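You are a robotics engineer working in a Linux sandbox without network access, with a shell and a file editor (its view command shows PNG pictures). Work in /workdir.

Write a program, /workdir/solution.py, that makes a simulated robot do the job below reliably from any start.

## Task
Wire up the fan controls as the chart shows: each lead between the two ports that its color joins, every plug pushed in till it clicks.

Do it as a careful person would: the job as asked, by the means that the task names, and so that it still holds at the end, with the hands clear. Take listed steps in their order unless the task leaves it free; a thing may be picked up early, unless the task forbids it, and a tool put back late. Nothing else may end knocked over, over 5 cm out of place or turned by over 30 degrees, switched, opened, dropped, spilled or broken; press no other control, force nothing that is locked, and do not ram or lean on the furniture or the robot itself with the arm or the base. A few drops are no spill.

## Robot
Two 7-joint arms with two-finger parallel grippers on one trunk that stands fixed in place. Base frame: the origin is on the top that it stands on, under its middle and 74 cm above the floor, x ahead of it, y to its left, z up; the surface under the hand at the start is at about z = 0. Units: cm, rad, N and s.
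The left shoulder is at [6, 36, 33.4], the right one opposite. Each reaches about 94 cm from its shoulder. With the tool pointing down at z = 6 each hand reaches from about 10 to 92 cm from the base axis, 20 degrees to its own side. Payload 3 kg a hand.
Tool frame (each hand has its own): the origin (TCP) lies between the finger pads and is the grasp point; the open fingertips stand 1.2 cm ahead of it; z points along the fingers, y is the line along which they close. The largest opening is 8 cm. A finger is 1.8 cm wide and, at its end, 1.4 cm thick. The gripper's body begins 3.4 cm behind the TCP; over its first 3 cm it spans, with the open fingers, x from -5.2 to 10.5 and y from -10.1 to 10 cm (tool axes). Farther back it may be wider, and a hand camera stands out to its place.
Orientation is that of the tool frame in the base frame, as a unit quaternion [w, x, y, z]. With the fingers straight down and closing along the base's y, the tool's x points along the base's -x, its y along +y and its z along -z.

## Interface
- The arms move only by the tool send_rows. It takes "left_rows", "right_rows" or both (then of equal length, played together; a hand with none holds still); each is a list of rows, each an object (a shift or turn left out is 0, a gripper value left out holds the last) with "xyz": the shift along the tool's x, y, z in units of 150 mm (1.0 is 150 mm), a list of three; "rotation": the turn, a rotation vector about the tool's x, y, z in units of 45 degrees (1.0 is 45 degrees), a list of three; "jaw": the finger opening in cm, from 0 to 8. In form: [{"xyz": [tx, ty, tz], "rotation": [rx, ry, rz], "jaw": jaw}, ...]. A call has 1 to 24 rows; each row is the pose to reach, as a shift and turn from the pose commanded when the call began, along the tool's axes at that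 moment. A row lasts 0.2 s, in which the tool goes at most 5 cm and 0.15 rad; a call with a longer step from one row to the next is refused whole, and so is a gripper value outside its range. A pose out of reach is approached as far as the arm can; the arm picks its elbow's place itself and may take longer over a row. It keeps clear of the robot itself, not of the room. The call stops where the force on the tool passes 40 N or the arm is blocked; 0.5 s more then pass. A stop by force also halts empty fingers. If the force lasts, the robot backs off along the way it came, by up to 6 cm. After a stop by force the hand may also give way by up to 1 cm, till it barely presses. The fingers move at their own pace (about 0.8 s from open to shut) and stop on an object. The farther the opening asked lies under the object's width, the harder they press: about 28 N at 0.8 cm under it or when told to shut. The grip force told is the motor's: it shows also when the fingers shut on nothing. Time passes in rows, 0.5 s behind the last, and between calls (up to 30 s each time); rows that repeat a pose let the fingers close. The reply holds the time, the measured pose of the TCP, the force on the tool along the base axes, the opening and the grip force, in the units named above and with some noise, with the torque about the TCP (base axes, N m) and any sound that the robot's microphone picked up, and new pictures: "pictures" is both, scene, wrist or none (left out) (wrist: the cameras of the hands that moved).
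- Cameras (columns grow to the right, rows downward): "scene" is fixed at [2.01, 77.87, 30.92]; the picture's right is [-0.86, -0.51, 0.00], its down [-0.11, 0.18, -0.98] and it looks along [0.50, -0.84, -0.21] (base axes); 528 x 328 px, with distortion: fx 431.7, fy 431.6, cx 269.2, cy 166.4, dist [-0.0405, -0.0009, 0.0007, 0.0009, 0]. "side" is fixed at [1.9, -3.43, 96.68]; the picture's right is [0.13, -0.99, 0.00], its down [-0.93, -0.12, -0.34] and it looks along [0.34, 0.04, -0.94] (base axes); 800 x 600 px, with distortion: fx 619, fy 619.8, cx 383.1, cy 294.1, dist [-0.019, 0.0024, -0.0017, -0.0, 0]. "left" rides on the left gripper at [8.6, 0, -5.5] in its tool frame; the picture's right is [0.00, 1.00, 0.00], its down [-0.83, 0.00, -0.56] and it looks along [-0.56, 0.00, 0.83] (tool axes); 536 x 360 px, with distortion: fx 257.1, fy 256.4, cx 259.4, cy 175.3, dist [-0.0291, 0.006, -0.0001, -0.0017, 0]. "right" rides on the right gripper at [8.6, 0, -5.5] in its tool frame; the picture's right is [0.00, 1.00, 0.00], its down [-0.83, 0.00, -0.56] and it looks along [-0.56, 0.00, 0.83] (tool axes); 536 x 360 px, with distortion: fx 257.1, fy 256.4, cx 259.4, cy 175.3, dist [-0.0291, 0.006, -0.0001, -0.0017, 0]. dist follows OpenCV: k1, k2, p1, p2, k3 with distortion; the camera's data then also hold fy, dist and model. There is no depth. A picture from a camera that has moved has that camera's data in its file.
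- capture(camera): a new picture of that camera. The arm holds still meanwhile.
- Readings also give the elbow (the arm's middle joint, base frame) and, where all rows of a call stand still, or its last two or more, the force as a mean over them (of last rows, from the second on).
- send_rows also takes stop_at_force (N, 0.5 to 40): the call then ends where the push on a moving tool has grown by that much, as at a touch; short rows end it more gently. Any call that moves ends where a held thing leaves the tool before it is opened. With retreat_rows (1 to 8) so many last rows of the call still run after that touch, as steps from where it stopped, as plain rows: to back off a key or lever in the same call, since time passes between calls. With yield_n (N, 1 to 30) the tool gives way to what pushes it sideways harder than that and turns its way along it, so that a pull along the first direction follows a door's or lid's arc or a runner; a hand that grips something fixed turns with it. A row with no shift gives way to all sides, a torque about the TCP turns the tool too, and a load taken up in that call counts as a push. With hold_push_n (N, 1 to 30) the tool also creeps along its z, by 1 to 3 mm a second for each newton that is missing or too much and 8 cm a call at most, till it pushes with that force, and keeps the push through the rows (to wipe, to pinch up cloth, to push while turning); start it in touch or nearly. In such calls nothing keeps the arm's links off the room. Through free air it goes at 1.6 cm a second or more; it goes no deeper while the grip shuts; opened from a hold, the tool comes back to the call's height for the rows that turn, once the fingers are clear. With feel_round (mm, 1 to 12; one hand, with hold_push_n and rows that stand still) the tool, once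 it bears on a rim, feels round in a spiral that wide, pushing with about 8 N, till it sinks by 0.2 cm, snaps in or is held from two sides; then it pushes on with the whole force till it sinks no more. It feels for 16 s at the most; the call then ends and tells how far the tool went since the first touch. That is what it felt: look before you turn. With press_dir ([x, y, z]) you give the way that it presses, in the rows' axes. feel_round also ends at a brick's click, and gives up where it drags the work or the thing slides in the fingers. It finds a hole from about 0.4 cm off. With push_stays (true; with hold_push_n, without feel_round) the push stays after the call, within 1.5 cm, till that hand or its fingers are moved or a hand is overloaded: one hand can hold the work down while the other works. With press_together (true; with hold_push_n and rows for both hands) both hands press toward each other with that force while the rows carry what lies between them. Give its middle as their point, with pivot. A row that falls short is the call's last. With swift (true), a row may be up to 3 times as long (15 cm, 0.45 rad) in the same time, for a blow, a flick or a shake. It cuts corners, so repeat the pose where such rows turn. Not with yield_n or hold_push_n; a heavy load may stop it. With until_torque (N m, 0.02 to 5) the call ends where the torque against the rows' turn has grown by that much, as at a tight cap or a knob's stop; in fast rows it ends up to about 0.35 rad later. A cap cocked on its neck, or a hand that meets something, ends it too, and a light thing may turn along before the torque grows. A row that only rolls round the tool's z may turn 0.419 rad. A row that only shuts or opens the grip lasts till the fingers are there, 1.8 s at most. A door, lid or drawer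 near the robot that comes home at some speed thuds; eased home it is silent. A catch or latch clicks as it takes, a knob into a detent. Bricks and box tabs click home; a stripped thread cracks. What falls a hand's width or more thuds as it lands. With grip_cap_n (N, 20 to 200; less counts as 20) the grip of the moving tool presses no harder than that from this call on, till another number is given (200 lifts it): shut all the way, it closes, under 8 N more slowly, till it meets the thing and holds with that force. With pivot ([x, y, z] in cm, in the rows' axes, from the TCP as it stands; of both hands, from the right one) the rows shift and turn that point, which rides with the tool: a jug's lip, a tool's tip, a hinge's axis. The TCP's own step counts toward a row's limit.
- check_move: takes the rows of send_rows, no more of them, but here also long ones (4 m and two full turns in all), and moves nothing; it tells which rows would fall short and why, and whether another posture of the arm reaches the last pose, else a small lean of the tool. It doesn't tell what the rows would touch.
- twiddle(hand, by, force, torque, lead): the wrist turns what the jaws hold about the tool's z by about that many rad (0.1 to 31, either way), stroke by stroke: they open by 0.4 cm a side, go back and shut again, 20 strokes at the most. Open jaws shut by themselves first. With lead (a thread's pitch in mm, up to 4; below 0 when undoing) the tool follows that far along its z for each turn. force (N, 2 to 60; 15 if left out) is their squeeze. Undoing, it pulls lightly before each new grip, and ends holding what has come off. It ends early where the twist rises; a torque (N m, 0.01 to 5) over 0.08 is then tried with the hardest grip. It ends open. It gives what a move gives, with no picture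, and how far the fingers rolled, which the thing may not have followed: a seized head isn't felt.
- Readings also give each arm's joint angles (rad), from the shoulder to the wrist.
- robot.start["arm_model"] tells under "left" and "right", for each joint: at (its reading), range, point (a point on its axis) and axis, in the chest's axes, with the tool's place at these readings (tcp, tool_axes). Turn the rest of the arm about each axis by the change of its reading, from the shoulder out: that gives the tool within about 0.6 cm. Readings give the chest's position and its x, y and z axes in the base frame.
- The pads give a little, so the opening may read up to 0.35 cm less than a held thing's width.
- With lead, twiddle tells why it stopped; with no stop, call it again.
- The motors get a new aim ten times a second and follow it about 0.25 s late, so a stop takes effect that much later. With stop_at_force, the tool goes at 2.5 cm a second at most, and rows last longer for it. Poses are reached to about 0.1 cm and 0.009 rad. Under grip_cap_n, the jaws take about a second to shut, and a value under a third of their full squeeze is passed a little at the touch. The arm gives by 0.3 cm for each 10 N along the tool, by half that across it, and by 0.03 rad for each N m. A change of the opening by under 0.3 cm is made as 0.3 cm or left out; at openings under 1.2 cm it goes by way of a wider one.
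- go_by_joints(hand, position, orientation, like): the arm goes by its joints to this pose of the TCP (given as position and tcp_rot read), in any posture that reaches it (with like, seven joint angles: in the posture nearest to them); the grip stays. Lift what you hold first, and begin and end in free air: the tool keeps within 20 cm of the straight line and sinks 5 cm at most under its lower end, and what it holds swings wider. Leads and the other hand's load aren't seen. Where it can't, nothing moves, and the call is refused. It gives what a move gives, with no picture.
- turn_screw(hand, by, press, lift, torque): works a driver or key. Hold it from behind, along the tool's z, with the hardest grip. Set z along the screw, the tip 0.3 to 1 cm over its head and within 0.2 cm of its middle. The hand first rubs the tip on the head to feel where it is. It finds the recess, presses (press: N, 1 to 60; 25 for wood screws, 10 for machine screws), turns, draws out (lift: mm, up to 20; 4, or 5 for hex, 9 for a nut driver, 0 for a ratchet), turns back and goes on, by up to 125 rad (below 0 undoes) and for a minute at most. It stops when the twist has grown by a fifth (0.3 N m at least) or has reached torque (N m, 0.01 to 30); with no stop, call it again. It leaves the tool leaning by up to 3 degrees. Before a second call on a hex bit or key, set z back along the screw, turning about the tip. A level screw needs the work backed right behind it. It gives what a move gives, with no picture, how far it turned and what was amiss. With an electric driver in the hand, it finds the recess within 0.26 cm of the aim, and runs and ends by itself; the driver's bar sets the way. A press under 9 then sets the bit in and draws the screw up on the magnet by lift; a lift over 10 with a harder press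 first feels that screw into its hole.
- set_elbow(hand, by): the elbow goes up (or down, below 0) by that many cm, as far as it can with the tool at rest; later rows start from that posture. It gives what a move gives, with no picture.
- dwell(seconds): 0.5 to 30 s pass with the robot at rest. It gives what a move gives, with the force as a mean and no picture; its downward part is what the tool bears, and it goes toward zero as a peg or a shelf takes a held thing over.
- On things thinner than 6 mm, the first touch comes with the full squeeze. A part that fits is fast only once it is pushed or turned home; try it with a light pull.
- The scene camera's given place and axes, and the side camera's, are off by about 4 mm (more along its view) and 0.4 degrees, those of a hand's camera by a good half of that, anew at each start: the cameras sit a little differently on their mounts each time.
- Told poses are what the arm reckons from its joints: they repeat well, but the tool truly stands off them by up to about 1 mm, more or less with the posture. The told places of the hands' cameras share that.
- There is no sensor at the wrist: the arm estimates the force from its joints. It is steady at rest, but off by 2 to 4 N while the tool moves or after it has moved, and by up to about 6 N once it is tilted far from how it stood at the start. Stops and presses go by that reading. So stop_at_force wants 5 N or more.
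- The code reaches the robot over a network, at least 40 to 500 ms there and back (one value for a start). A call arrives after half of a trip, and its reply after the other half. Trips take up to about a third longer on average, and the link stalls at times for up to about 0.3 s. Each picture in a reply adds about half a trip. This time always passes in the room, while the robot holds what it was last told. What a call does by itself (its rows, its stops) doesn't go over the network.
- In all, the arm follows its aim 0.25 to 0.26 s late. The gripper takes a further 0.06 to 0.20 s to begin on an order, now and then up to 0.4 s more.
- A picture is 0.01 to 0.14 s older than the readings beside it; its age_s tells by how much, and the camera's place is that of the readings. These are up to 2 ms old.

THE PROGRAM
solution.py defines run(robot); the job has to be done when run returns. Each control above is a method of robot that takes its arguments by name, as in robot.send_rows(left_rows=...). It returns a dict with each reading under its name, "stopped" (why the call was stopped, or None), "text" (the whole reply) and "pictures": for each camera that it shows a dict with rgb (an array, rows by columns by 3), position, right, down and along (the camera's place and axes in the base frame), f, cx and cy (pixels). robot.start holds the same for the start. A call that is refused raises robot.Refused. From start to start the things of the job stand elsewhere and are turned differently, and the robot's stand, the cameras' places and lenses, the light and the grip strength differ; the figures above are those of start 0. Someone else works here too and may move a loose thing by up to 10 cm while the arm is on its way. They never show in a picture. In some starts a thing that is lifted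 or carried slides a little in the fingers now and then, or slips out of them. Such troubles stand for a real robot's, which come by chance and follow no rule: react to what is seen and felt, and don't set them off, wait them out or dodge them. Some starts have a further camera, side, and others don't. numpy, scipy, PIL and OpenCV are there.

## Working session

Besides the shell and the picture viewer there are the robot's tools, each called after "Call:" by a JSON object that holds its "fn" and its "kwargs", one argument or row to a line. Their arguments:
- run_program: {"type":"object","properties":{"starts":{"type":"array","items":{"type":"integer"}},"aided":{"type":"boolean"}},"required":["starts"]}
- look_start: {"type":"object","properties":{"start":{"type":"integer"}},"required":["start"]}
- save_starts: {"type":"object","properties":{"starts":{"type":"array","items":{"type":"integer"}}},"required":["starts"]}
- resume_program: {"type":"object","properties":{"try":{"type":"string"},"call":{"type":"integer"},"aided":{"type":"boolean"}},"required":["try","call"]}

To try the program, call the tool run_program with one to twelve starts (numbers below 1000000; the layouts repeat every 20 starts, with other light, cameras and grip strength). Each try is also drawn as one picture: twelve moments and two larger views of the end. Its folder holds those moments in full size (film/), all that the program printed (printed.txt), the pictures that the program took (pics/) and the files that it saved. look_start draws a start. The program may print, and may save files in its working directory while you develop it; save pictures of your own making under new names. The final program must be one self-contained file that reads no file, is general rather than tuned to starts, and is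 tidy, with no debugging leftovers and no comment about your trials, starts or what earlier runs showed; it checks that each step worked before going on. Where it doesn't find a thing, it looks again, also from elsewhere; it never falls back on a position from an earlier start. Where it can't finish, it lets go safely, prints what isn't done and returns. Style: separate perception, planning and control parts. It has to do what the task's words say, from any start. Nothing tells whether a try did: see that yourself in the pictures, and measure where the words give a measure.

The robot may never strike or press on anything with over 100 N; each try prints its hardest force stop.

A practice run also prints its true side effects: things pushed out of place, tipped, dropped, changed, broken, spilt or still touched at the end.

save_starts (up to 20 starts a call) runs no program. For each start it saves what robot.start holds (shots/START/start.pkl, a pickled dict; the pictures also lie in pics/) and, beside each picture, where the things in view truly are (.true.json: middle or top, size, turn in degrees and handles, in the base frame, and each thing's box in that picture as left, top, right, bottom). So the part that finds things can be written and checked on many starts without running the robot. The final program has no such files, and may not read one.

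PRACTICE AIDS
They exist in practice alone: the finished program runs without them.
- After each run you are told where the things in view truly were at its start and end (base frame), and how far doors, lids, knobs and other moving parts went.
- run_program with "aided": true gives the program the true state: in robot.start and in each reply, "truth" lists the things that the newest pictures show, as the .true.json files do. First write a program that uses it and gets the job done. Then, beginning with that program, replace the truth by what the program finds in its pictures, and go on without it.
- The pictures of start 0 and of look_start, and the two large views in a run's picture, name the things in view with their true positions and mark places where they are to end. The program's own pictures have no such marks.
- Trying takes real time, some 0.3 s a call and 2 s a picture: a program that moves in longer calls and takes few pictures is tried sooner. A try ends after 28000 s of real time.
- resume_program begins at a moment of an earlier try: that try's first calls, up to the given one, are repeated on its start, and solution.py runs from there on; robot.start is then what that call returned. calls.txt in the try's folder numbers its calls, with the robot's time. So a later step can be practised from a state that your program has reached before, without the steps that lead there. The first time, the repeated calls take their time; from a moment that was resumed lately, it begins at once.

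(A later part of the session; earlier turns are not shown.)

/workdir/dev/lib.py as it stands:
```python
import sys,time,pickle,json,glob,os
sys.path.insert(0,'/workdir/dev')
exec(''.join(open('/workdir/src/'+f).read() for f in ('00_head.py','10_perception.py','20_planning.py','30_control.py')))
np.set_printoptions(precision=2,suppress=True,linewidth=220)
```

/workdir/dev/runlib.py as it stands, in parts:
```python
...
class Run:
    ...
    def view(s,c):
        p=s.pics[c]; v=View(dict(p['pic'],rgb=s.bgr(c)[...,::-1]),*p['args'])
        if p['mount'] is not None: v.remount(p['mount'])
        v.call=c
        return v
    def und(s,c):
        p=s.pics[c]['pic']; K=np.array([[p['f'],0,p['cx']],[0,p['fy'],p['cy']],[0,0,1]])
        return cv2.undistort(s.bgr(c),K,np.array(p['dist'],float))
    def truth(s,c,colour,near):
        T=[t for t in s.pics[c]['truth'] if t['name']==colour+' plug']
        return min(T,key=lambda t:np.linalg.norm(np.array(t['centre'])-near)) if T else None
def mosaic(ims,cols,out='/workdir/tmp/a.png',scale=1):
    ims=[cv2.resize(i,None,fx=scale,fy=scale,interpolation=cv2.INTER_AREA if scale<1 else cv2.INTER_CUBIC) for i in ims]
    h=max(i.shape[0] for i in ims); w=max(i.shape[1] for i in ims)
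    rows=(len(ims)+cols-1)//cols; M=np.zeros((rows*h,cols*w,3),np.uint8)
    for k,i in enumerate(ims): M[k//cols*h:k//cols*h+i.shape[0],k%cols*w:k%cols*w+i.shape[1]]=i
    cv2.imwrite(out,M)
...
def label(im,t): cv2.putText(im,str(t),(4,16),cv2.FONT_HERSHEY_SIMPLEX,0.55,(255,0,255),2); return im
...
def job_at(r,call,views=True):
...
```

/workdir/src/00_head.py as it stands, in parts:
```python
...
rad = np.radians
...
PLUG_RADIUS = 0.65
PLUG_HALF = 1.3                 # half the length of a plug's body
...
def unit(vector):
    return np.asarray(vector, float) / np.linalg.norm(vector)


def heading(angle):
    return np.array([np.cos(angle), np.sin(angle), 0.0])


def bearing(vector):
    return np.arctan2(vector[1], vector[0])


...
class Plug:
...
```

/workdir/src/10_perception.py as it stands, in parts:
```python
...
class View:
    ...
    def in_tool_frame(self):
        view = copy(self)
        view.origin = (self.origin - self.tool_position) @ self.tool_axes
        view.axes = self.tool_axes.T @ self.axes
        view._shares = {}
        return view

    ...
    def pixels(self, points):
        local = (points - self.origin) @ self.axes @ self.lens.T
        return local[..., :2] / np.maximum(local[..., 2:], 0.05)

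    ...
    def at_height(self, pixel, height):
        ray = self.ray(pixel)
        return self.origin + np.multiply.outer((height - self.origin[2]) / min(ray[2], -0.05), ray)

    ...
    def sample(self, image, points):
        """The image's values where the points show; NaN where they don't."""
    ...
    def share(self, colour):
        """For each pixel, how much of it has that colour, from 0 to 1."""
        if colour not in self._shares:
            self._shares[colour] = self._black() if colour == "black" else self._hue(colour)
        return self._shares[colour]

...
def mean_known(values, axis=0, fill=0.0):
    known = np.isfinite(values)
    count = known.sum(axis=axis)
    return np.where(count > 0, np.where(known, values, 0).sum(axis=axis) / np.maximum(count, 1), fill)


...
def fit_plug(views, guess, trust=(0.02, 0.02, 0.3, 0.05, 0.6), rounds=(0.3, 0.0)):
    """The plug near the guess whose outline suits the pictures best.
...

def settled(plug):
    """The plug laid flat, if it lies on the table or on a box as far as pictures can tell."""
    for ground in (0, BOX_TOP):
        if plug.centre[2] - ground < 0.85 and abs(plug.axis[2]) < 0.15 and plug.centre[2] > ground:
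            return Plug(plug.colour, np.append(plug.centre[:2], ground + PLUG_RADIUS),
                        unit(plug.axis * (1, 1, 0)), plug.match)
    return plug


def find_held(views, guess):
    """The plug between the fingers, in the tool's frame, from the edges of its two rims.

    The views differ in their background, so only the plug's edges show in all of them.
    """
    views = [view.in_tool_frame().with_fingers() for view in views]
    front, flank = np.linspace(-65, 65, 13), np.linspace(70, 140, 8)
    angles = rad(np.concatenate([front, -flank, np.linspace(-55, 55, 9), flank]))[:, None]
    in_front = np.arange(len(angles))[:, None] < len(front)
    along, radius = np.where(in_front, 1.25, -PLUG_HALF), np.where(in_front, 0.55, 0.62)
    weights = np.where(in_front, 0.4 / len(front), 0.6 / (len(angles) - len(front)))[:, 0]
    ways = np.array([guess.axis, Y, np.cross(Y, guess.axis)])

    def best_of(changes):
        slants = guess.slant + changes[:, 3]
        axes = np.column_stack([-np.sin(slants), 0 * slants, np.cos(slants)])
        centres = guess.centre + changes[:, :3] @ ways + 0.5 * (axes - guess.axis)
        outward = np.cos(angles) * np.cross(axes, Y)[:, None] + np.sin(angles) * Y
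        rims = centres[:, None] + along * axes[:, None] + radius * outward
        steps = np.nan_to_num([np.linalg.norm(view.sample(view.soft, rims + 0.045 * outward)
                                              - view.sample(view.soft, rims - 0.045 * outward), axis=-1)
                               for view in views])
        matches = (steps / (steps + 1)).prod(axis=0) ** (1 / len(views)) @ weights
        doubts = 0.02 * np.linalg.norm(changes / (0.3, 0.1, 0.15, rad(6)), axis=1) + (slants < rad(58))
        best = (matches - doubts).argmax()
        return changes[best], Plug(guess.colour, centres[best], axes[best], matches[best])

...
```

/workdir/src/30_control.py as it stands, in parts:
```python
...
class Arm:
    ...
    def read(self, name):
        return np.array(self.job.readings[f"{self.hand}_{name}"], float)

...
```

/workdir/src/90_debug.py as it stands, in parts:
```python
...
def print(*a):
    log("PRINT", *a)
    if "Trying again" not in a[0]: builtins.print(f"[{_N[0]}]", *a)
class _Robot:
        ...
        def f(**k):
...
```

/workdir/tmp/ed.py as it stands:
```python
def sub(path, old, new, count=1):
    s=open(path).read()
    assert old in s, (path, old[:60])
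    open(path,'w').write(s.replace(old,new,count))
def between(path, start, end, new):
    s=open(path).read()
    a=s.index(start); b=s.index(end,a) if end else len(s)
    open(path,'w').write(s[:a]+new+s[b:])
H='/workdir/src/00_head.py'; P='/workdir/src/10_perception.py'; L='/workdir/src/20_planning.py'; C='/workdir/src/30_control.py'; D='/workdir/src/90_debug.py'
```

```bash
cd /workdir && for s in 0 1 2 3 6 8 10 14 19; do awk -v s=$s '/MOVE/{p=($0~/port 8/)} p&&/hold|press|stop at/{print s, $0}' runs/016_start$s/dbg.txt | sed -e 's/  */ /g; s/ prior.* yl/ yl/; s/ true.*//' | awk '{ if ($3=="press") {n=NF; printf "%s %s %s %s ..",$1,$2,$3,$4; for(i=(n-9>10?n-9:10);i<=n;i++) printf " %s",$i; print ""} else print substr($0,1,90)}'; done; grep -h "hold" runs/016_start*/dbg.txt | sed -e 's/  */ /g' | awk '{for(i=1;i<=NF;i++) if($i=="th") printf "%s/%s ",$(i+1),$(i+3)}' | tr ' ' '\n' | sort -n | awk '{a[NR]=$0} END{for(i=1;i<=10;i++) printf "%s ",a[i]; printf "... "; for(i=NR-8;i<=NR;i++) printf "%s ",a[i]; print NR}'
```

```text
0 [215] hold [-0.36 0.07 1.05] th 77 m 0.77 yl [10. 64.]
0 [237] stop at [ 26.72 -24.35 5.45] [10. 68.] force [-5.3 3.1 23.8] -> [ 1.4 -0.5 4.3] gu
0 [238] press False .. 0.44/29 0.38/30 0.14/21 0.13/7 0.13/10 0.12/11 0.10/14 0.07/24 0.05/4 0.06/3
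0 [286] hold [-0.36 0.04 1.1 ] th 73 m 0.76 yl [-10. 68.]
0 [302] press True .. 0.75/9 0.67/11 0.63/13 0.58/16 0.54/19 0.51/21 0.32/21 0.19/22 0.11/23 0.11/14
1 [44] stop at [ 44.88 -11.38 1.79] [-87. -18.] force [ 1.5 -0.6 0.9] -> [0.7 1.4 3.5] gua
1 [54] hold [-0.21 0.01 1.14] th 74 m 0.83 yl [30. 72.]
1 [69] press True .. 0.88/4 0.79/7 0.72/8 0.69/10 0.62/14 0.55/17 0.36/16 0.19/16 0.15/18 0.15/11
2 [141] hold [-0.27 0.04 1.07] th 76 m 0.76 yl [-10. 68.]
2 [149] press False .. grip 40.1: 1.12/-0 0.97/2 0.92/2 0.84/6 0.80/12 0.80/5
2 [163] stop at [ 26.82 -29.69 5.49] [-10. 67.] force [ 4.9 1.4 25.4] -> [ 5.4 -0.3 7. ] g
2 [165] press True .. 0.76/10 0.69/15 0.64/17 0.57/22 0.34/20 0.27/21 0.26/25 0.15/7 0.15/6 0.15/1
2 [167] stop at [ 27.71 -29.81 5.86] [-10. 66.] force [3.4 0.7 0.7] -> [4.1 1.1 2.6] guard
2 [168] stop at [ 27.74 -29.88 5.88] [-10. 67.] force [4.1 1.1 2.6] -> [1.1 0.4 6.2] guard
2 [169] stop at [ 27.77 -29.87 5.93] [-10. 67.] force [1.1 0.4 6.2] -> [1.9 0.5 3.1] guard
2 [170] stop at [ 28.33 -29.97 6.16] [-10. 67.] force [1.9 0.5 3.1] -> [-1.1 -1.8 7.2] gua
2 [171] stop at [ 28.3 -29.98 6.15] [-10. 67.] force [-1.1 -1.8 7.2] -> [2.4 1.1 3.9] guar
2 [172] stop at [ 28.28 -29.99 6.13] [-10. 67.] force [2.4 1.1 3.9] -> [1.8 0.2 4.3] guard
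2 [173] stop at [ 28.44 -29.96 6.17] [-10. 67.] force [1.8 0.2 4.3] -> [0.6 0.3 7.2] guard
2 [174] stop at [ 28.43 -29.98 6.15] [-10. 66.] force [0.6 0.3 7.2] -> [ 2.4 -0.2 4.1] gua
2 [175] stop at [ 28.41 -29.95 6.14] [-10. 66.] force [ 2.4 -0.2 4.1] -> [ 0.5 -1.2 5.2] g
3 [88] hold [-0.16 0.07 1.26] th 82 m 0.75 yl [-10. 68.]
3 [113] hold [-0.34 0.01 0.99] th 73 m 0.78 yl [ 0. 68.]
3 [128] press True .. 0.81/8 0.74/13 0.70/16 0.59/20 0.56/22 0.53/27 0.30/26 0.17/26 0.12/30 0.12/12
3 [130] stop at [ 29.03 -24.46 6.35] [-0. 67.] force [-7. 0. 2.9] -> [-3.1 -1.1 5.1] guard
3 [131] stop at [ 29.1 -24.48 6.39] [ 0. 66.] force [-3.1 -1.1 5.1] -> [-5.5 0.6 8.1] guar
3 [132] stop at [ 29.68 -24.43 6.41] [-0. 67.] force [-5.5 0.6 8.1] -> [-5.1 1.3 3.9] guar
6 [139] hold [-0.38 -0.04 1.01] th 73 m 0.76 yl [-10. 68.]
6 [153] press False .. 0.96/4 0.88/8 0.86/13 0.79/17 0.73/22 0.67/26 0.61/30 0.54/31 0.41/34 0.41/8
6 [170] stop at [ 26.69 -24.59 5.43] [-10. 67.] force [-1.1 1.7 25.2] -> [ 4.3 -0.1 24.6] 
6 [172] press True .. 0.62/11 0.58/15 0.53/19 0.46/25 0.41/27 0.21/26 0.17/25 0.00/25 0.05/2 0.08/23
6 [174] stop at [ 27.92 -24.82 6.01] [-10. 67.] force [0.5 0.9 0. ] -> [-0.4 0.4 4.1] guar
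6 [175] stop at [ 27.99 -24.82 6.01] [-10. 67.] force [-0.4 0.4 4.1] -> [1.3 1.3 0.4] guar
6 [176] stop at [ 28. -24.82 6.02] [-10. 67.] force [1.3 1.3 0.4] -> [-0.3 0.7 6.4] guard 
6 [177] stop at [ 28.42 -24.93 6.19] [-10. 67.] force [-0.3 0.7 6.4] -> [-1.4 0.8 5.1] gua
6 [178] stop at [ 28.44 -24.89 6.23] [-10. 67.] force [-1.4 0.8 5.1] -> [-0.6 1.9 7.7] gua
6 [179] stop at [ 28.45 -24.83 6.23] [-10. 67.] force [-0.6 1.9 7.7] -> [-1. 1.3 5.3] guar
6 [180] stop at [ 28.45 -24.84 6.23] [-10. 67.] force [-1. 1.3 5.3] -> [-4. 2.1 8.9] guard
6 [181] stop at [ 28.45 -24.85 6.2 ] [-10. 67.] force [-4. 2.1 8.9] -> [-2.3 2.6 7.6] guar
6 [182] stop at [ 28.52 -24.84 6.22] [-10. 67.] force [-2.3 2.6 7.6] -> [-1.4 2.3 7.3] gua
8 [202] hold [-0.39 0.01 0.98] th 74 m 0.78 yl [-10. 68.]
8 [220] press True .. 0.66/8 0.62/10 0.56/12 0.51/15 0.44/18 0.39/20 0.19/19 0.08/15 -0.06/14 -0.14/6
10 [235] hold [-0.54 0.07 0.97] th 71 m 0.76 yl [ 0. 68.]
10 [250] stop at [ 26.65 -29.48 5.43] [ 1. 67.] force [ 6.3 -3.1 21.7] -> [ 4.5 -5.1 0.5] 
10 [250] press True .. 0.83/4 0.72/8 0.63/10 0.60/13 0.53/18 0.48/22 0.27/18 0.09/19 -0.02/22 -0.12/0
10 [252] stop at [ 28.13 -29.45 6.05] [ 0. 67.] force [ 3.1 -1.7 -1.8] -> [ 2. -2.3 3. ] g
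10 [253] stop at [ 28.23 -29.44 6.05] [ 0. 67.] force [ 2. -2.3 3. ] -> [ 1.5 -2.6 4.4] gu
10 [254] stop at [ 28.32 -29.47 6.14] [ 0. 67.] force [ 1.5 -2.6 4.4] -> [ 2.3 -0.7 3.1] g
10 [255] stop at [ 28.32 -29.48 6.13] [ 0. 67.] force [ 2.3 -0.7 3.1] -> [ 0.4 -1.6 3.1] g
10 [256] stop at [ 28.34 -29.48 6.11] [ 0. 67.] force [ 0.4 -1.6 3.1] -> [-0.2 -1.3 5.4] g
10 [257] stop at [ 28.36 -29.52 6.08] [ 0. 67.] force [-0.2 -1.3 5.4] -> [ 2.2 -1.8 4.8] g
10 [258] stop at [ 28.46 -29.45 6.15] [ 0. 67.] force [ 2.2 -1.8 4.8] -> [ 1.2 -3.8 2.9] g
10 [259] stop at [ 28.51 -29.46 6.18] [ 0. 67.] force [ 1.2 -3.8 2.9] -> [-0.4 -3.2 2.4] g
10 [260] stop at [ 28.51 -29.48 6.19] [ 0. 67.] force [-0.4 -3.2 2.4] -> [ 1. -2.2 5.8] gu
14 [143] hold [-0.25 -0.01 1.2 ] th 73 m 0.72 yl [-10. 68.]
14 [158] press True .. 0.79/7 0.73/10 0.68/12 0.63/15 0.58/17 0.45/18 0.37/18 0.24/17 0.21/19 0.20/15
19 [206] hold [-0.36 0.01 1. ] th 74 m 0.84 yl [30. 72.]
19 [220] press True .. 0.93/3 0.83/5 0.73/6 0.63/8 0.59/9 0.53/12 0.43/14 0.15/12 0.07/12 0.07/7
59/0.75 59/0.77 69/0.76 71/0.76 72/0.75 72/0.76 72/0.79 73/0.72 73/0.76 73/0.76 ... 78/0.79 78/0.81 78/0.82 79/0.76 79/0.78 81/0.74 82/0.75 89/0.73 90/0.81 104
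```

```bash
cd /workdir/dev && cat > land.py <<'E'
from runlib import *
import re
for n in sys.argv[2:]:
    r=Run(f'{sys.argv[1]}_start{n}'); txt=open(r.dir+'/dbg.txt').read(); calls=sorted(r.states)
    for a,b in zip(calls,calls[1:]):
        m=re.search(r'\[%d\] MOVE cpu \S+ (\w+) cost \S+ (\w+) \[(.*?)\].*port (\d) towards \[(.*?)\] by (.*)'%a,txt)
        A,B=r.states[a],r.states[b]
        if not m or int(m[4]) not in B['filled'] or float(m[5].split()[2])>1: continue
        yl=[y for c,y in re.findall(r'\[(\d+)\]\s+hold.* yl \[\s*(\S+)',txt) if a<int(c)<b]
        port=A['ports'][int(m[4])]; pred=np.array(m[5].split(),float); me=np.array(m[3].split(),float)
        mate=[p for p in A['plugs'] if p[0]==m[2] and np.linalg.norm(p[1]-me)>1]; got=[p for p in B['plugs'] if p[0]==m[2]]
        if not got or not mate: continue
        g=got[0]; f=lambda v:'%4.0f/%2.0f'%(np.degrees(bearing(v-port)),np.linalg.norm((v-port)[:2]))
        print(n,m[2][:3],m[4],'b' if m[6]!='None' else ' ','yaw',yl[-1],'from',f(mate[0][1]),'pred',f(pred),'got',f(g[1]),'axis %4.0f dip %2.0f'%(np.degrees(bearing(g[2])),np.degrees(np.arcsin(-g[2][2]))),'x %.0f'%g[1][0])
E
python land.py 016 0 1 2 3 4 6 7 8 10 14 19 | sort -k2,3 | column -t | sed 's/  */ /g'
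```

```text
bash: column: command not found
```

```bash
cd /workdir/dev && python land.py 016 0 1 2 3 4 6 7 8 10 14 19 | sort -k2,3 | sed 's/  */ /g'
```

```text
1 bla 2 yaw 20. from -54/49 pred -54/26 got -49/27 axis -59 dip 12 x 44
10 bla 2 yaw 10. from -56/37 pred -56/26 got -57/25 axis -37 dip -2 x 39
14 bla 2 b yaw 10. from -61/33 pred -51/24 got -54/23 axis -25 dip 2 x 39
19 bla 2 yaw 10. from -45/31 pred -45/26 got -48/25 axis -19 dip 0 x 43
2 bla 2 yaw 20. from -37/33 pred -37/25 got -36/30 axis -38 dip 7 x 50
3 bla 2 b yaw 20. from -62/48 pred -51/24 got -57/22 axis -31 dip 9 x 38
4 bla 2 yaw 30. from -49/32 pred -49/25 got -49/27 axis -26 dip -2 x 43
6 bla 2 b yaw 10. from -65/45 pred -51/24 got -55/23 axis -26 dip 3 x 39
7 bla 2 yaw 20. from -47/38 pred -47/25 got -45/27 axis -36 dip 9 x 45
8 bla 5 yaw -0. from 37/30 pred 37/26 got 41/25 axis 9 dip 3 x 45
0 blu 3 yaw 0. from -71/22 pred -71/22 got -70/22 axis -80 dip 11 x 33
1 blu 3 yaw 10. from -57/37 pred -57/26 got -53/26 axis -46 dip 1 x 42
10 blu 3 yaw 0. from -77/26 pred -77/25 got -76/25 axis -81 dip 13 x 32
14 blu 3 yaw -0. from -74/24 pred -74/24 got -73/24 axis -80 dip 10 x 33
2 blu 3 yaw 0. from -71/25 pred -71/25 got -71/24 axis -65 dip 17 x 34
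3 blu 3 yaw -0. from -77/26 pred -77/25 got -76/25 axis -80 dip 17 x 32
4 blu 3 yaw 0. from -71/26 pred -71/25 got -72/25 axis -64 dip 20 x 34
6 blu 3 yaw -0. from -74/23 pred -74/23 got -72/23 axis -79 dip 6 x 33
8 blu 3 yaw 10. from -68/24 pred -68/24 got -68/24 axis -60 dip 17 x 35
19 blu 4 yaw -0. from 70/25 pred 70/25 got 68/27 axis 64 dip 6 x 36
7 blu 4 yaw -0. from 73/27 pred 73/26 got 72/27 axis 66 dip 20 x 34
10 gre 6 b yaw -10. from 70/36 pred 60/24 got 61/24 axis 42 dip -0 x 37
14 gre 6 yaw 30. from -39/26 pred -39/25 got -38/25 axis -41 dip 3 x 46
2 gre 6 yaw -10. from 66/32 pred 66/25 got 65/27 axis 43 dip -0 x 38
3 gre 6 b yaw -10. from 69/40 pred 41/24 got 44/20 axis 66 dip 3 x 41
7 gre 6 yaw 10. from -34/23 pred -34/23 got -33/25 axis -23 dip 2 x 47
0 gre 9 yaw 20. from 92/43 pred 92/25 got 93/27 axis 68 dip -3 x 37
19 gre 9 yaw 60. from 94/44 pred 94/26 got 100/25 axis 83 dip 0 x 34
6 gre 9 yaw 20. from 90/42 pred 91/25 got 93/26 axis 67 dip -8 x 37
8 gre 9 yaw 20. from 90/48 pred 90/26 got 94/26 axis 68 dip -3 x 37
0 red 0 yaw -0. from -66/40 pred -66/26 got -64/27 axis -60 dip 17 x 38
1 red 0 yaw 0. from -72/47 pred -72/25 got -61/26 axis -45 dip 9 x 39
10 red 0 yaw 10. from -69/47 pred -69/26 got -62/28 axis -61 dip 9 x 39
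14 red 0 yaw 0. from -70/44 pred -70/25 got -70/26 axis -60 dip 10 x 35
19 red 0 b yaw 20. from -69/47 pred -60/24 got -58/23 axis -63 dip 6 x 38
2 red 0 yaw 10. from -69/47 pred -69/26 got -66/26 axis -56 dip 3 x 36
3 red 0 yaw -0. from -70/45 pred -70/26 got -60/28 axis -52 dip 21 x 40
4 red 0 b yaw 30. from -69/40 pred -51/24 got -35/18 axis -51 dip 3 x 40
6 red 0 yaw 0. from -72/48 pred -72/26 got -69/26 axis -55 dip 11 x 35
7 red 0 yaw 0. from -65/40 pred -65/25 got -64/25 axis -51 dip 7 x 37
8 red 0 yaw 0. from -69/47 pred -69/25 got -61/26 axis -44 dip 13 x 39
10 yel 7 yaw 10. from -23/31 pred -23/25 got -26/25 axis -11 dip 24 x 49
4 yel 7 yaw 30. from -31/28 pred -31/25 got -33/26 axis 35 dip 1 x 48
7 yel 7 yaw 0. from -26/21 pred -26/21 got -26/20 axis -54 dip -1 x 44
0 yel 8 yaw -10. from 60/22 pred 60/22 got 60/22 axis 50 dip -0 x 37
1 yel 8 yaw 30. from 74/50 pred 73/26 got 67/27 axis 56 dip 14 x 37
14 yel 8 yaw -10. from 66/50 pred 66/26 got 64/27 axis 35 dip 11 x 38
19 yel 8 yaw 30. from 75/52 pred 75/26 got 70/26 axis 62 dip 9 x 35
2 yel 8 yaw -10. from 37/23 pred 37/23 got 17/20 axis 4 dip 9 x 45
3 yel 8 yaw 0. from 56/28 pred 56/26 got 54/29 axis 62 dip 8 x 43
6 yel 8 yaw -10. from 44/28 pred 44/26 got 40/26 axis 21 dip -1 x 45
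8 yel 8 yaw -10. from 61/41 pred 61/26 got 59/26 axis 46 dip 13 x 39
```

```bash
cd /workdir/dev && sed -n '196,199p;411,414p' ../runs/016_start4/calls.txt | cut -c1-330; cat > t1.py <<'E'
from runlib import *
r=Run('016_start4')
for c in (172,186,211,264,280,345,389,403):
    st=r.states[c]['readings']; print(c,np.array(st['left_joint angles']),np.array(st['left_position']))
j=job_at(r,403); print(j.arms['left'].chain.limits.T)
import re
ims=[]
for n in (0,1,2,3,4,6,7,8,10,11,14,19):
    r=Run(f'016_start{n}')
    for c,th in re.findall(r'\[(\d+)\]\s+hold \[.*?\] th (\d+)',open(r.dir+'/dbg.txt').read()):
        if abs(int(th)-74)>7:
            for k in (int(c)-2,int(c)):
                v=r.view(k).in_tool_frame(); cx,cy=v.pixels(np.array([0,0,1.0])).astype(int)
                im=cv2.resize(r.und(k)[cy-45:cy+55,cx-28:cx+28],None,fx=2.4,fy=2.4,interpolation=cv2.INTER_CUBIC)
                ims.append(label((255*(im/255)**0.6).astype(np.uint8),f'{n} {k} {th}'))
mosaic(ims,10)
E
python t1.py
```

```text
196 479.7 s send_rows
197 481.0 s send_rows
198 483.4 s send_rows
199 486.4 s send_rows
411 1002.9 s send_rows
412 1004.9 s send_rows
413 1006.0 s send_rows
414 1007.0 s send_rows
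172 [-0.01 -1.11 -0.02  2.48 -0.02  1.78 -0.02] [25.96 37.02 49.98]
186 [-0.01 -1.11 -0.02  2.48 -0.02  1.78 -0.02] [25.96 37.02 49.98]
211 [ 1.11  0.57 -0.46  1.45  0.74  1.56  0.86] [ 45.84 -15.55  28.59]
264 [-0.   -1.11 -0.02  2.48 -0.02  1.78 -0.02] [26.   36.98 50.03]
280 [0.15 0.06 0.15 2.09 0.16 1.57 0.25] [46.06 20.   28.65]
345 [-0.01 -1.11 -0.02  2.48 -0.02  1.77 -0.02] [25.99 37.   49.94]
389 [ 1.15  0.58 -0.52  1.45  0.77  1.56  0.85] [ 45.9  -15.6   28.54]
403 [0.18 0.64 0.77 1.5  0.13 1.36 1.2 ] [ 45.81 -15.53  28.72]
[[-2.86 -1.73 -2.86  0.1  -2.86 -0.58 -3.65]
 [ 2.86  1.73  2.86  3.04  2.86  3.12  2.08]]
```

View /workdir/tmp/a.png

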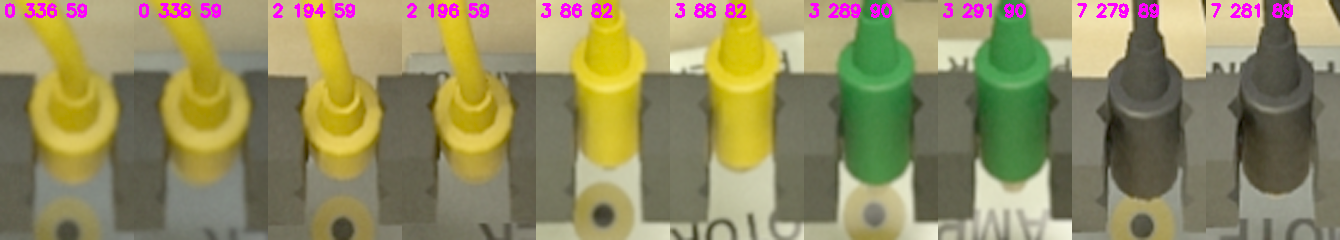

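```bash
cd /workdir/tmp && python - <<'E'
from ed import *
sub(P,'''        doubts = 0.02 * np.linalg.norm(changes / (0.3, 0.1, 0.15, rad(6)), axis=1) + (slants < rad(58))
''','''        beyond = (rims + 0.15 * outward)[:, 3:len(front) - 3]
        spill = np.min([view.sample(view.share(guess.colour), beyond) for view in views], axis=0)
        doubts = (0.02 * np.linalg.norm(changes / (0.3, 0.1, 0.15, rad(6)), axis=1)
                  + 0.15 * mean_known(spill, axis=1) + (slants < rad(60)))
''')
between(P,'def settled(','def find_held(','''def settled(plug):
    """The plug resting on the table, flat or on its pin, if the pictures allow that."""
    dips = rad(np.arange(0, 41))
    heights = PLUG_RADIUS * np.cos(dips) + PLUG_HALF * np.sin(dips)
    misfits = (((dips - np.arcsin(-plug.axis[2])) / rad(5))**2
               + (np.maximum(plug.centre[2] - heights, -0.15) / 0.15)**2 - 1.5 * (dips == 0))
    best = misfits.argmin()
    if misfits[best] > 4 and plug.centre[2] > heights[best]:
        return plug
    axis = np.cos(dips[best]) * unit(plug.axis * (1, 1, 0)) - np.sin(dips[best]) * Z
    return Plug(plug.colour, np.append(plug.centre[:2], heights[best]), axis, plug.match)


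def refit(views, plug):
    """The plug as these views show it, beginning with the first: where it was thought, or flat."""
    guesses = [plug]
    if abs(plug.axis[2]) > 0.1 or abs(plug.centre[2] - PLUG_RADIUS) > 0.25:
        below = views[0].at_height(views[0].pixels(plug.centre), PLUG_RADIUS)
        guesses.append(Plug(plug.colour, below, unit(plug.axis * (1, 1, 0) + 1e-6 * X)))
    return max((fit_plug(views, guess) for guess in guesses), key=lambda fit: fit.match)


''')
E
cd ../dev && cat > t2.py <<'E'
from runlib import *
import re
E=[];F=[]
for n in (0,1,2,3,4,6,7,8,10,11,14,19):
    r=Run(f'016_start{n}'); txt=open(r.dir+'/dbg.txt').read()
    R=[(int(c),col,np.array(p.split(),float),float(y),float(d),float(td)) for c,col,p,y,d,td in re.findall(r'\[(\d+)\]\s+refind (\w+) \[(.*?)\] yaw (\S+) dip (\S+) .* true dip (\S+)',txt)]
    if sys.argv[1]=='h':
      for c,th,pc,pth,lean,tc,tilt in re.findall(r'\[(\d+)\]\s+hold \[.*?\] th (\d+) .* prior \[(.*?)\] (\d+) .* yl \[\s*\S+\s+(\S+)\] true \[(.*?)\] tilt (\d+)',txt):
        c=int(c); col=[q for q in R if q[0]<c][-1][1]; pc=np.array(pc.split(),float); a=rad(float(pth))
        f=find_held([r.view(c-2),r.view(c)],Plug(col,np.array([pc[0],0,pc[1]]),np.array([-np.sin(a),0,np.cos(a)])))
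        s=np.degrees(f.slant); t=min((float(lean)+k*float(tilt) for k in (-1,1)),key=lambda t:abs(t-s))
        T=Plug(col,np.array(tc.split(),float),np.array([-np.sin(rad(t)),0,np.cos(rad(t))])); nn=np.cross(Y,T.axis)
        E.append((s-t,(f.tip-T.tip)@nn,(f.centre-T.centre)@T.axis))
        if abs(s-t)>3 or abs(E[-1][1])>0.2 or abs(s-float(th))>3: print(n,c,col,'old',th,'new %.0f true %.0f'%(s,t),np.array(E[-1]))
    else:
      for a,b in zip(R,R[1:]):
        if b[0]-a[0]!=2: continue
        g=Plug(a[1],a[2],np.cos(rad(a[4]))*heading(rad(a[3]))-np.sin(rad(a[4]))*Z)
        raw=refit([r.view(b[0]),r.view(a[0])],g); f=settled(raw); t=r.truth(b[0],a[1],f.centre)
        dip=np.degrees(np.arcsin(-f.axis[2])); lv=unit(f.axis*(1,1,0))
        e=(dip-b[5],f.centre[2]-t['centre'][2],(f.centre-t['centre'])@lv,(f.centre-t['centre'])@np.cross(Z,lv),np.degrees(np.arcsin(-raw.axis[2]))-b[5],raw.centre[2]-t['centre'][2]); E.append(e)
        if abs(e[0])>6 or abs(e[1])>0.25 or abs(e[2])>0.3 or abs(e[3])>0.25: print(n,b[0],a[1],'true dip',b[5],'z',t['centre'][2],np.array(e),'%.2f'%f.match)
E=np.array(E); print(len(E),np.median(E,axis=0),E.std(axis=0))
E
(python t2.py h > ../tmp/h.txt &  python t2.py r > ../tmp/r.txt; wait); cat ../tmp/h.txt ../tmp/r.txt
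```

```text
0 50 red old 77 new 77 true 72 [ 5.2  -0.31 -0.07]
0 338 yellow old 59 new 70 true 67 [ 3.   -0.15 -0.09]
1 129 red old 76 new 76 true 73 [ 3.   -0.28 -0.15]
1 319 black old 75 new 75 true 73 [ 2.5  -0.23 -0.07]
2 196 yellow old 59 new 69 true 66 [ 3.3  -0.13  0.  ]
2 592 black old 72 new 75 true 72 [ 3.1  -0.26 -0.37]
6 508 black old 76 new 75 true 72 [ 3.4  -0.06  0.33]
104 [ 1.45 -0.08 -0.04] [0.97 0.07 0.1 ]
2 582 black true dip 0.0 z 0.7 [-8.    0.58 -0.34  0.08 -8.    0.58] 0.67
3 78 yellow true dip 0.0 z 0.6 [15.    0.36 -0.35 -0.11 10.91  0.54] 0.83
3 143 yellow true dip 9.0 z 1.2 [ 4.   -0.27 -0.02  0.13 -0.22 -0.11] 0.86
3 281 green true dip 4.0 z 0.7 [19.    0.41 -0.08  0.11 18.82  0.21] 0.88
3 368 black true dip 7.0 z 0.8 [-7.   -0.15 -0.01  0.03 -0.43 -0.17] 0.80
3 379 black true dip 7.0 z 0.8 [-7.   -0.15 -0.01  0.01 -0.79 -0.18] 0.79
3 404 black true dip 13.0 z 0.9 [-13.    -0.25   0.03   0.06  -6.56  -0.35] 0.72
4 141 yellow true dip -3.0 z 1.0 [ 9.   -0.22 -0.01  0.11  4.85 -0.07] 0.81
4 230 black true dip 0.0 z 0.6 [ 0.    0.05  0.35  0.11  1.69 -0.11] 0.79
7 271 black true dip 12.0 z 0.9 [10.    0.19 -0.18  0.09  9.59 -0.04] 0.75
14 576 black true dip 0.0 z 0.6 [ 6.    0.18 -0.08  0.18  7.79  0.08] 0.73
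127 [ 0.   -0.03 -0.02  0.04  1.96 -0.11] [3.45 0.1  0.1  0.09 3.57 0.13]
```

```bash
cd /workdir && wc -l src/*.py && cat src/00_head.py && cat build.sh && cat tmp/ed.py
```

```text
  128 src/00_head.py
  514 src/10_perception.py
  563 src/20_planning.py
  397 src/30_control.py
   89 src/90_debug.py
 1691 total
"""Wire up the fan controls as the chart shows.

The hand cameras find the ports, the chart and the plugs. Each plug is taken
from above near its rear end, turned pin down and pushed into a port of its
colour till it clicks. Lengths are in cm, angles in rad and forces in N.
"""
from copy import copy
from dataclasses import dataclass, field, replace
from itertools import product

import cv2
import numpy as np
from scipy import ndimage
from scipy.optimize import least_squares
from scipy.spatial.transform import Rotation

rad = np.radians
X, Y, Z = np.eye(3)

# The parts' sizes.
PLUG_RADIUS = 0.65
PLUG_HALF = 1.3                 # half the length of a plug's body
PIN = 0.9
BOOT = 1.0
CABLE_RADIUS = 0.2
BOX_TOP = 3.2
PORT_TOP = 3.4
BOX_HALF_DEPTH = 3.5
PORT_PITCH = 5.0
CHART_HALF_WIDTH = 21.0
CHART_LENGTH = 30.4
CHART_DEPTH = 19.3
CHART_SLOPE = rad(59)

# The ports as the chart lists them: the row from left to right, then the lamp.
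PORT_NAMES = ("supply OUT", "wall LINE", "wall FAN", "wall LIGHT", "receiver LIGHT IN",
              "receiver FAN IN", "receiver LIGHT OUT", "receiver FAN OUT", "motor POWER",
              "lamp POWER")
# Each box: its first port, its last port and how far it reaches past them.
BOXES = ((0, 0, 3.5), (1, 3, 2.5), (4, 7, 2.5), (8, 8, 3.0), (9, 9, 3.0))
COLOURS = ("red", "black", "blue", "green", "yellow")


# ----------------------------------------------------------------------------
# Geometry
# ----------------------------------------------------------------------------

def unit(vector):
    return np.asarray(vector, float) / np.linalg.norm(vector)


def heading(angle):
    return np.array([np.cos(angle), np.sin(angle), 0.0])


def bearing(vector):
    return np.arctan2(vector[1], vector[0])


def wrap(angle):
    return (angle + np.pi) % (2 * np.pi) - np.pi


def across(axis):
    """Two unit vectors at right angles to the axis and to each other."""
    first = unit(np.cross(axis, Z if abs(axis[2]) < 0.8 else X))
    return first, np.cross(axis, first)


def grid(*ranges):
    return np.array(list(product(*ranges)), float)


def box_distance(points, low, high):
    """Signed distance from points to a box that lies along their axes."""
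    gap = np.maximum(np.subtract(low, points), np.subtract(points, high))
    return np.linalg.norm(np.maximum(gap, 0), axis=-1) + np.minimum(gap.max(axis=-1), 0)


@dataclass
class Plug:
    colour: str
    centre: np.ndarray
    axis: np.ndarray            # from the cable towards the pin
    match: float = 0.0

    @property
    def tip(self):
        return self.centre + (PLUG_HALF + PIN) * self.axis

    @property
    def rear(self):
        return self.centre - PLUG_HALF * self.axis

    @property
    def slant(self):
        """For a plug in the tool's frame, its angle to the fingers."""
        return np.arctan2(-self.axis[0], self.axis[2])


@dataclass
class Chart:
    foot: np.ndarray            # the middle of the board's lower edge
    yaw: float

    @property
    def axes(self):
        """Rows: away from the robot, to the left, up."""
        return np.array([heading(self.yaw), heading(self.yaw + np.pi / 2), Z])

    def face(self, left, up):
        """Points on the board, so far left of its middle and so far up its slope."""
        left, up = np.broadcast_arrays(left, up)
        local = np.stack([up * np.cos(CHART_SLOPE), left, up * np.sin(CHART_SLOPE)], axis=-1)
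        return self.foot + local @ self.axes

    def corners(self):
        sides = (-CHART_HALF_WIDTH, CHART_HALF_WIDTH)
        board = grid(sides, (0, CHART_LENGTH))
        base = self.foot + grid((CHART_DEPTH,), sides, (0,)) @ self.axes
        return np.vstack([self.face(*board.T), base])

    def distance(self, points):
        ahead, left, up = np.moveaxis((points - self.foot) @ self.axes.T, -1, 0)
        front = up * np.cos(CHART_SLOPE) - ahead * np.sin(CHART_SLOPE)
        body = np.maximum.reduce([front, up - CHART_LENGTH * np.sin(CHART_SLOPE), -ahead])
        side = np.abs(left) - CHART_HALF_WIDTH
        return np.where(np.minimum(body, side) > 0, np.hypot(body, side), np.maximum(body, side))
#!/bin/bash
cd /workdir
if [ "$1" = final ]; then cat src/00_head.py src/10_perception.py src/20_planning.py src/30_control.py > solution.py
else cat src/00_head.py src/10_perception.py src/20_planning.py src/30_control.py src/90_debug.py $2 > solution.py; fi
python -m py_compile solution.py && wc -l solution.py
def sub(path, old, new, count=1):
    s=open(path).read()
    assert old in s, (path, old[:60])
    open(path,'w').write(s.replace(old,new,count))
def between(path, start, end, new):
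    s=open(path).read()
    a=s.index(start); b=s.index(end,a) if end else len(s)
    open(path,'w').write(s[:a]+new+s[b:])
H='/workdir/src/00_head.py'; P='/workdir/src/10_perception.py'; L='/workdir/src/20_planning.py'; C='/workdir/src/30_control.py'; D='/workdir/src/90_debug.py'
```

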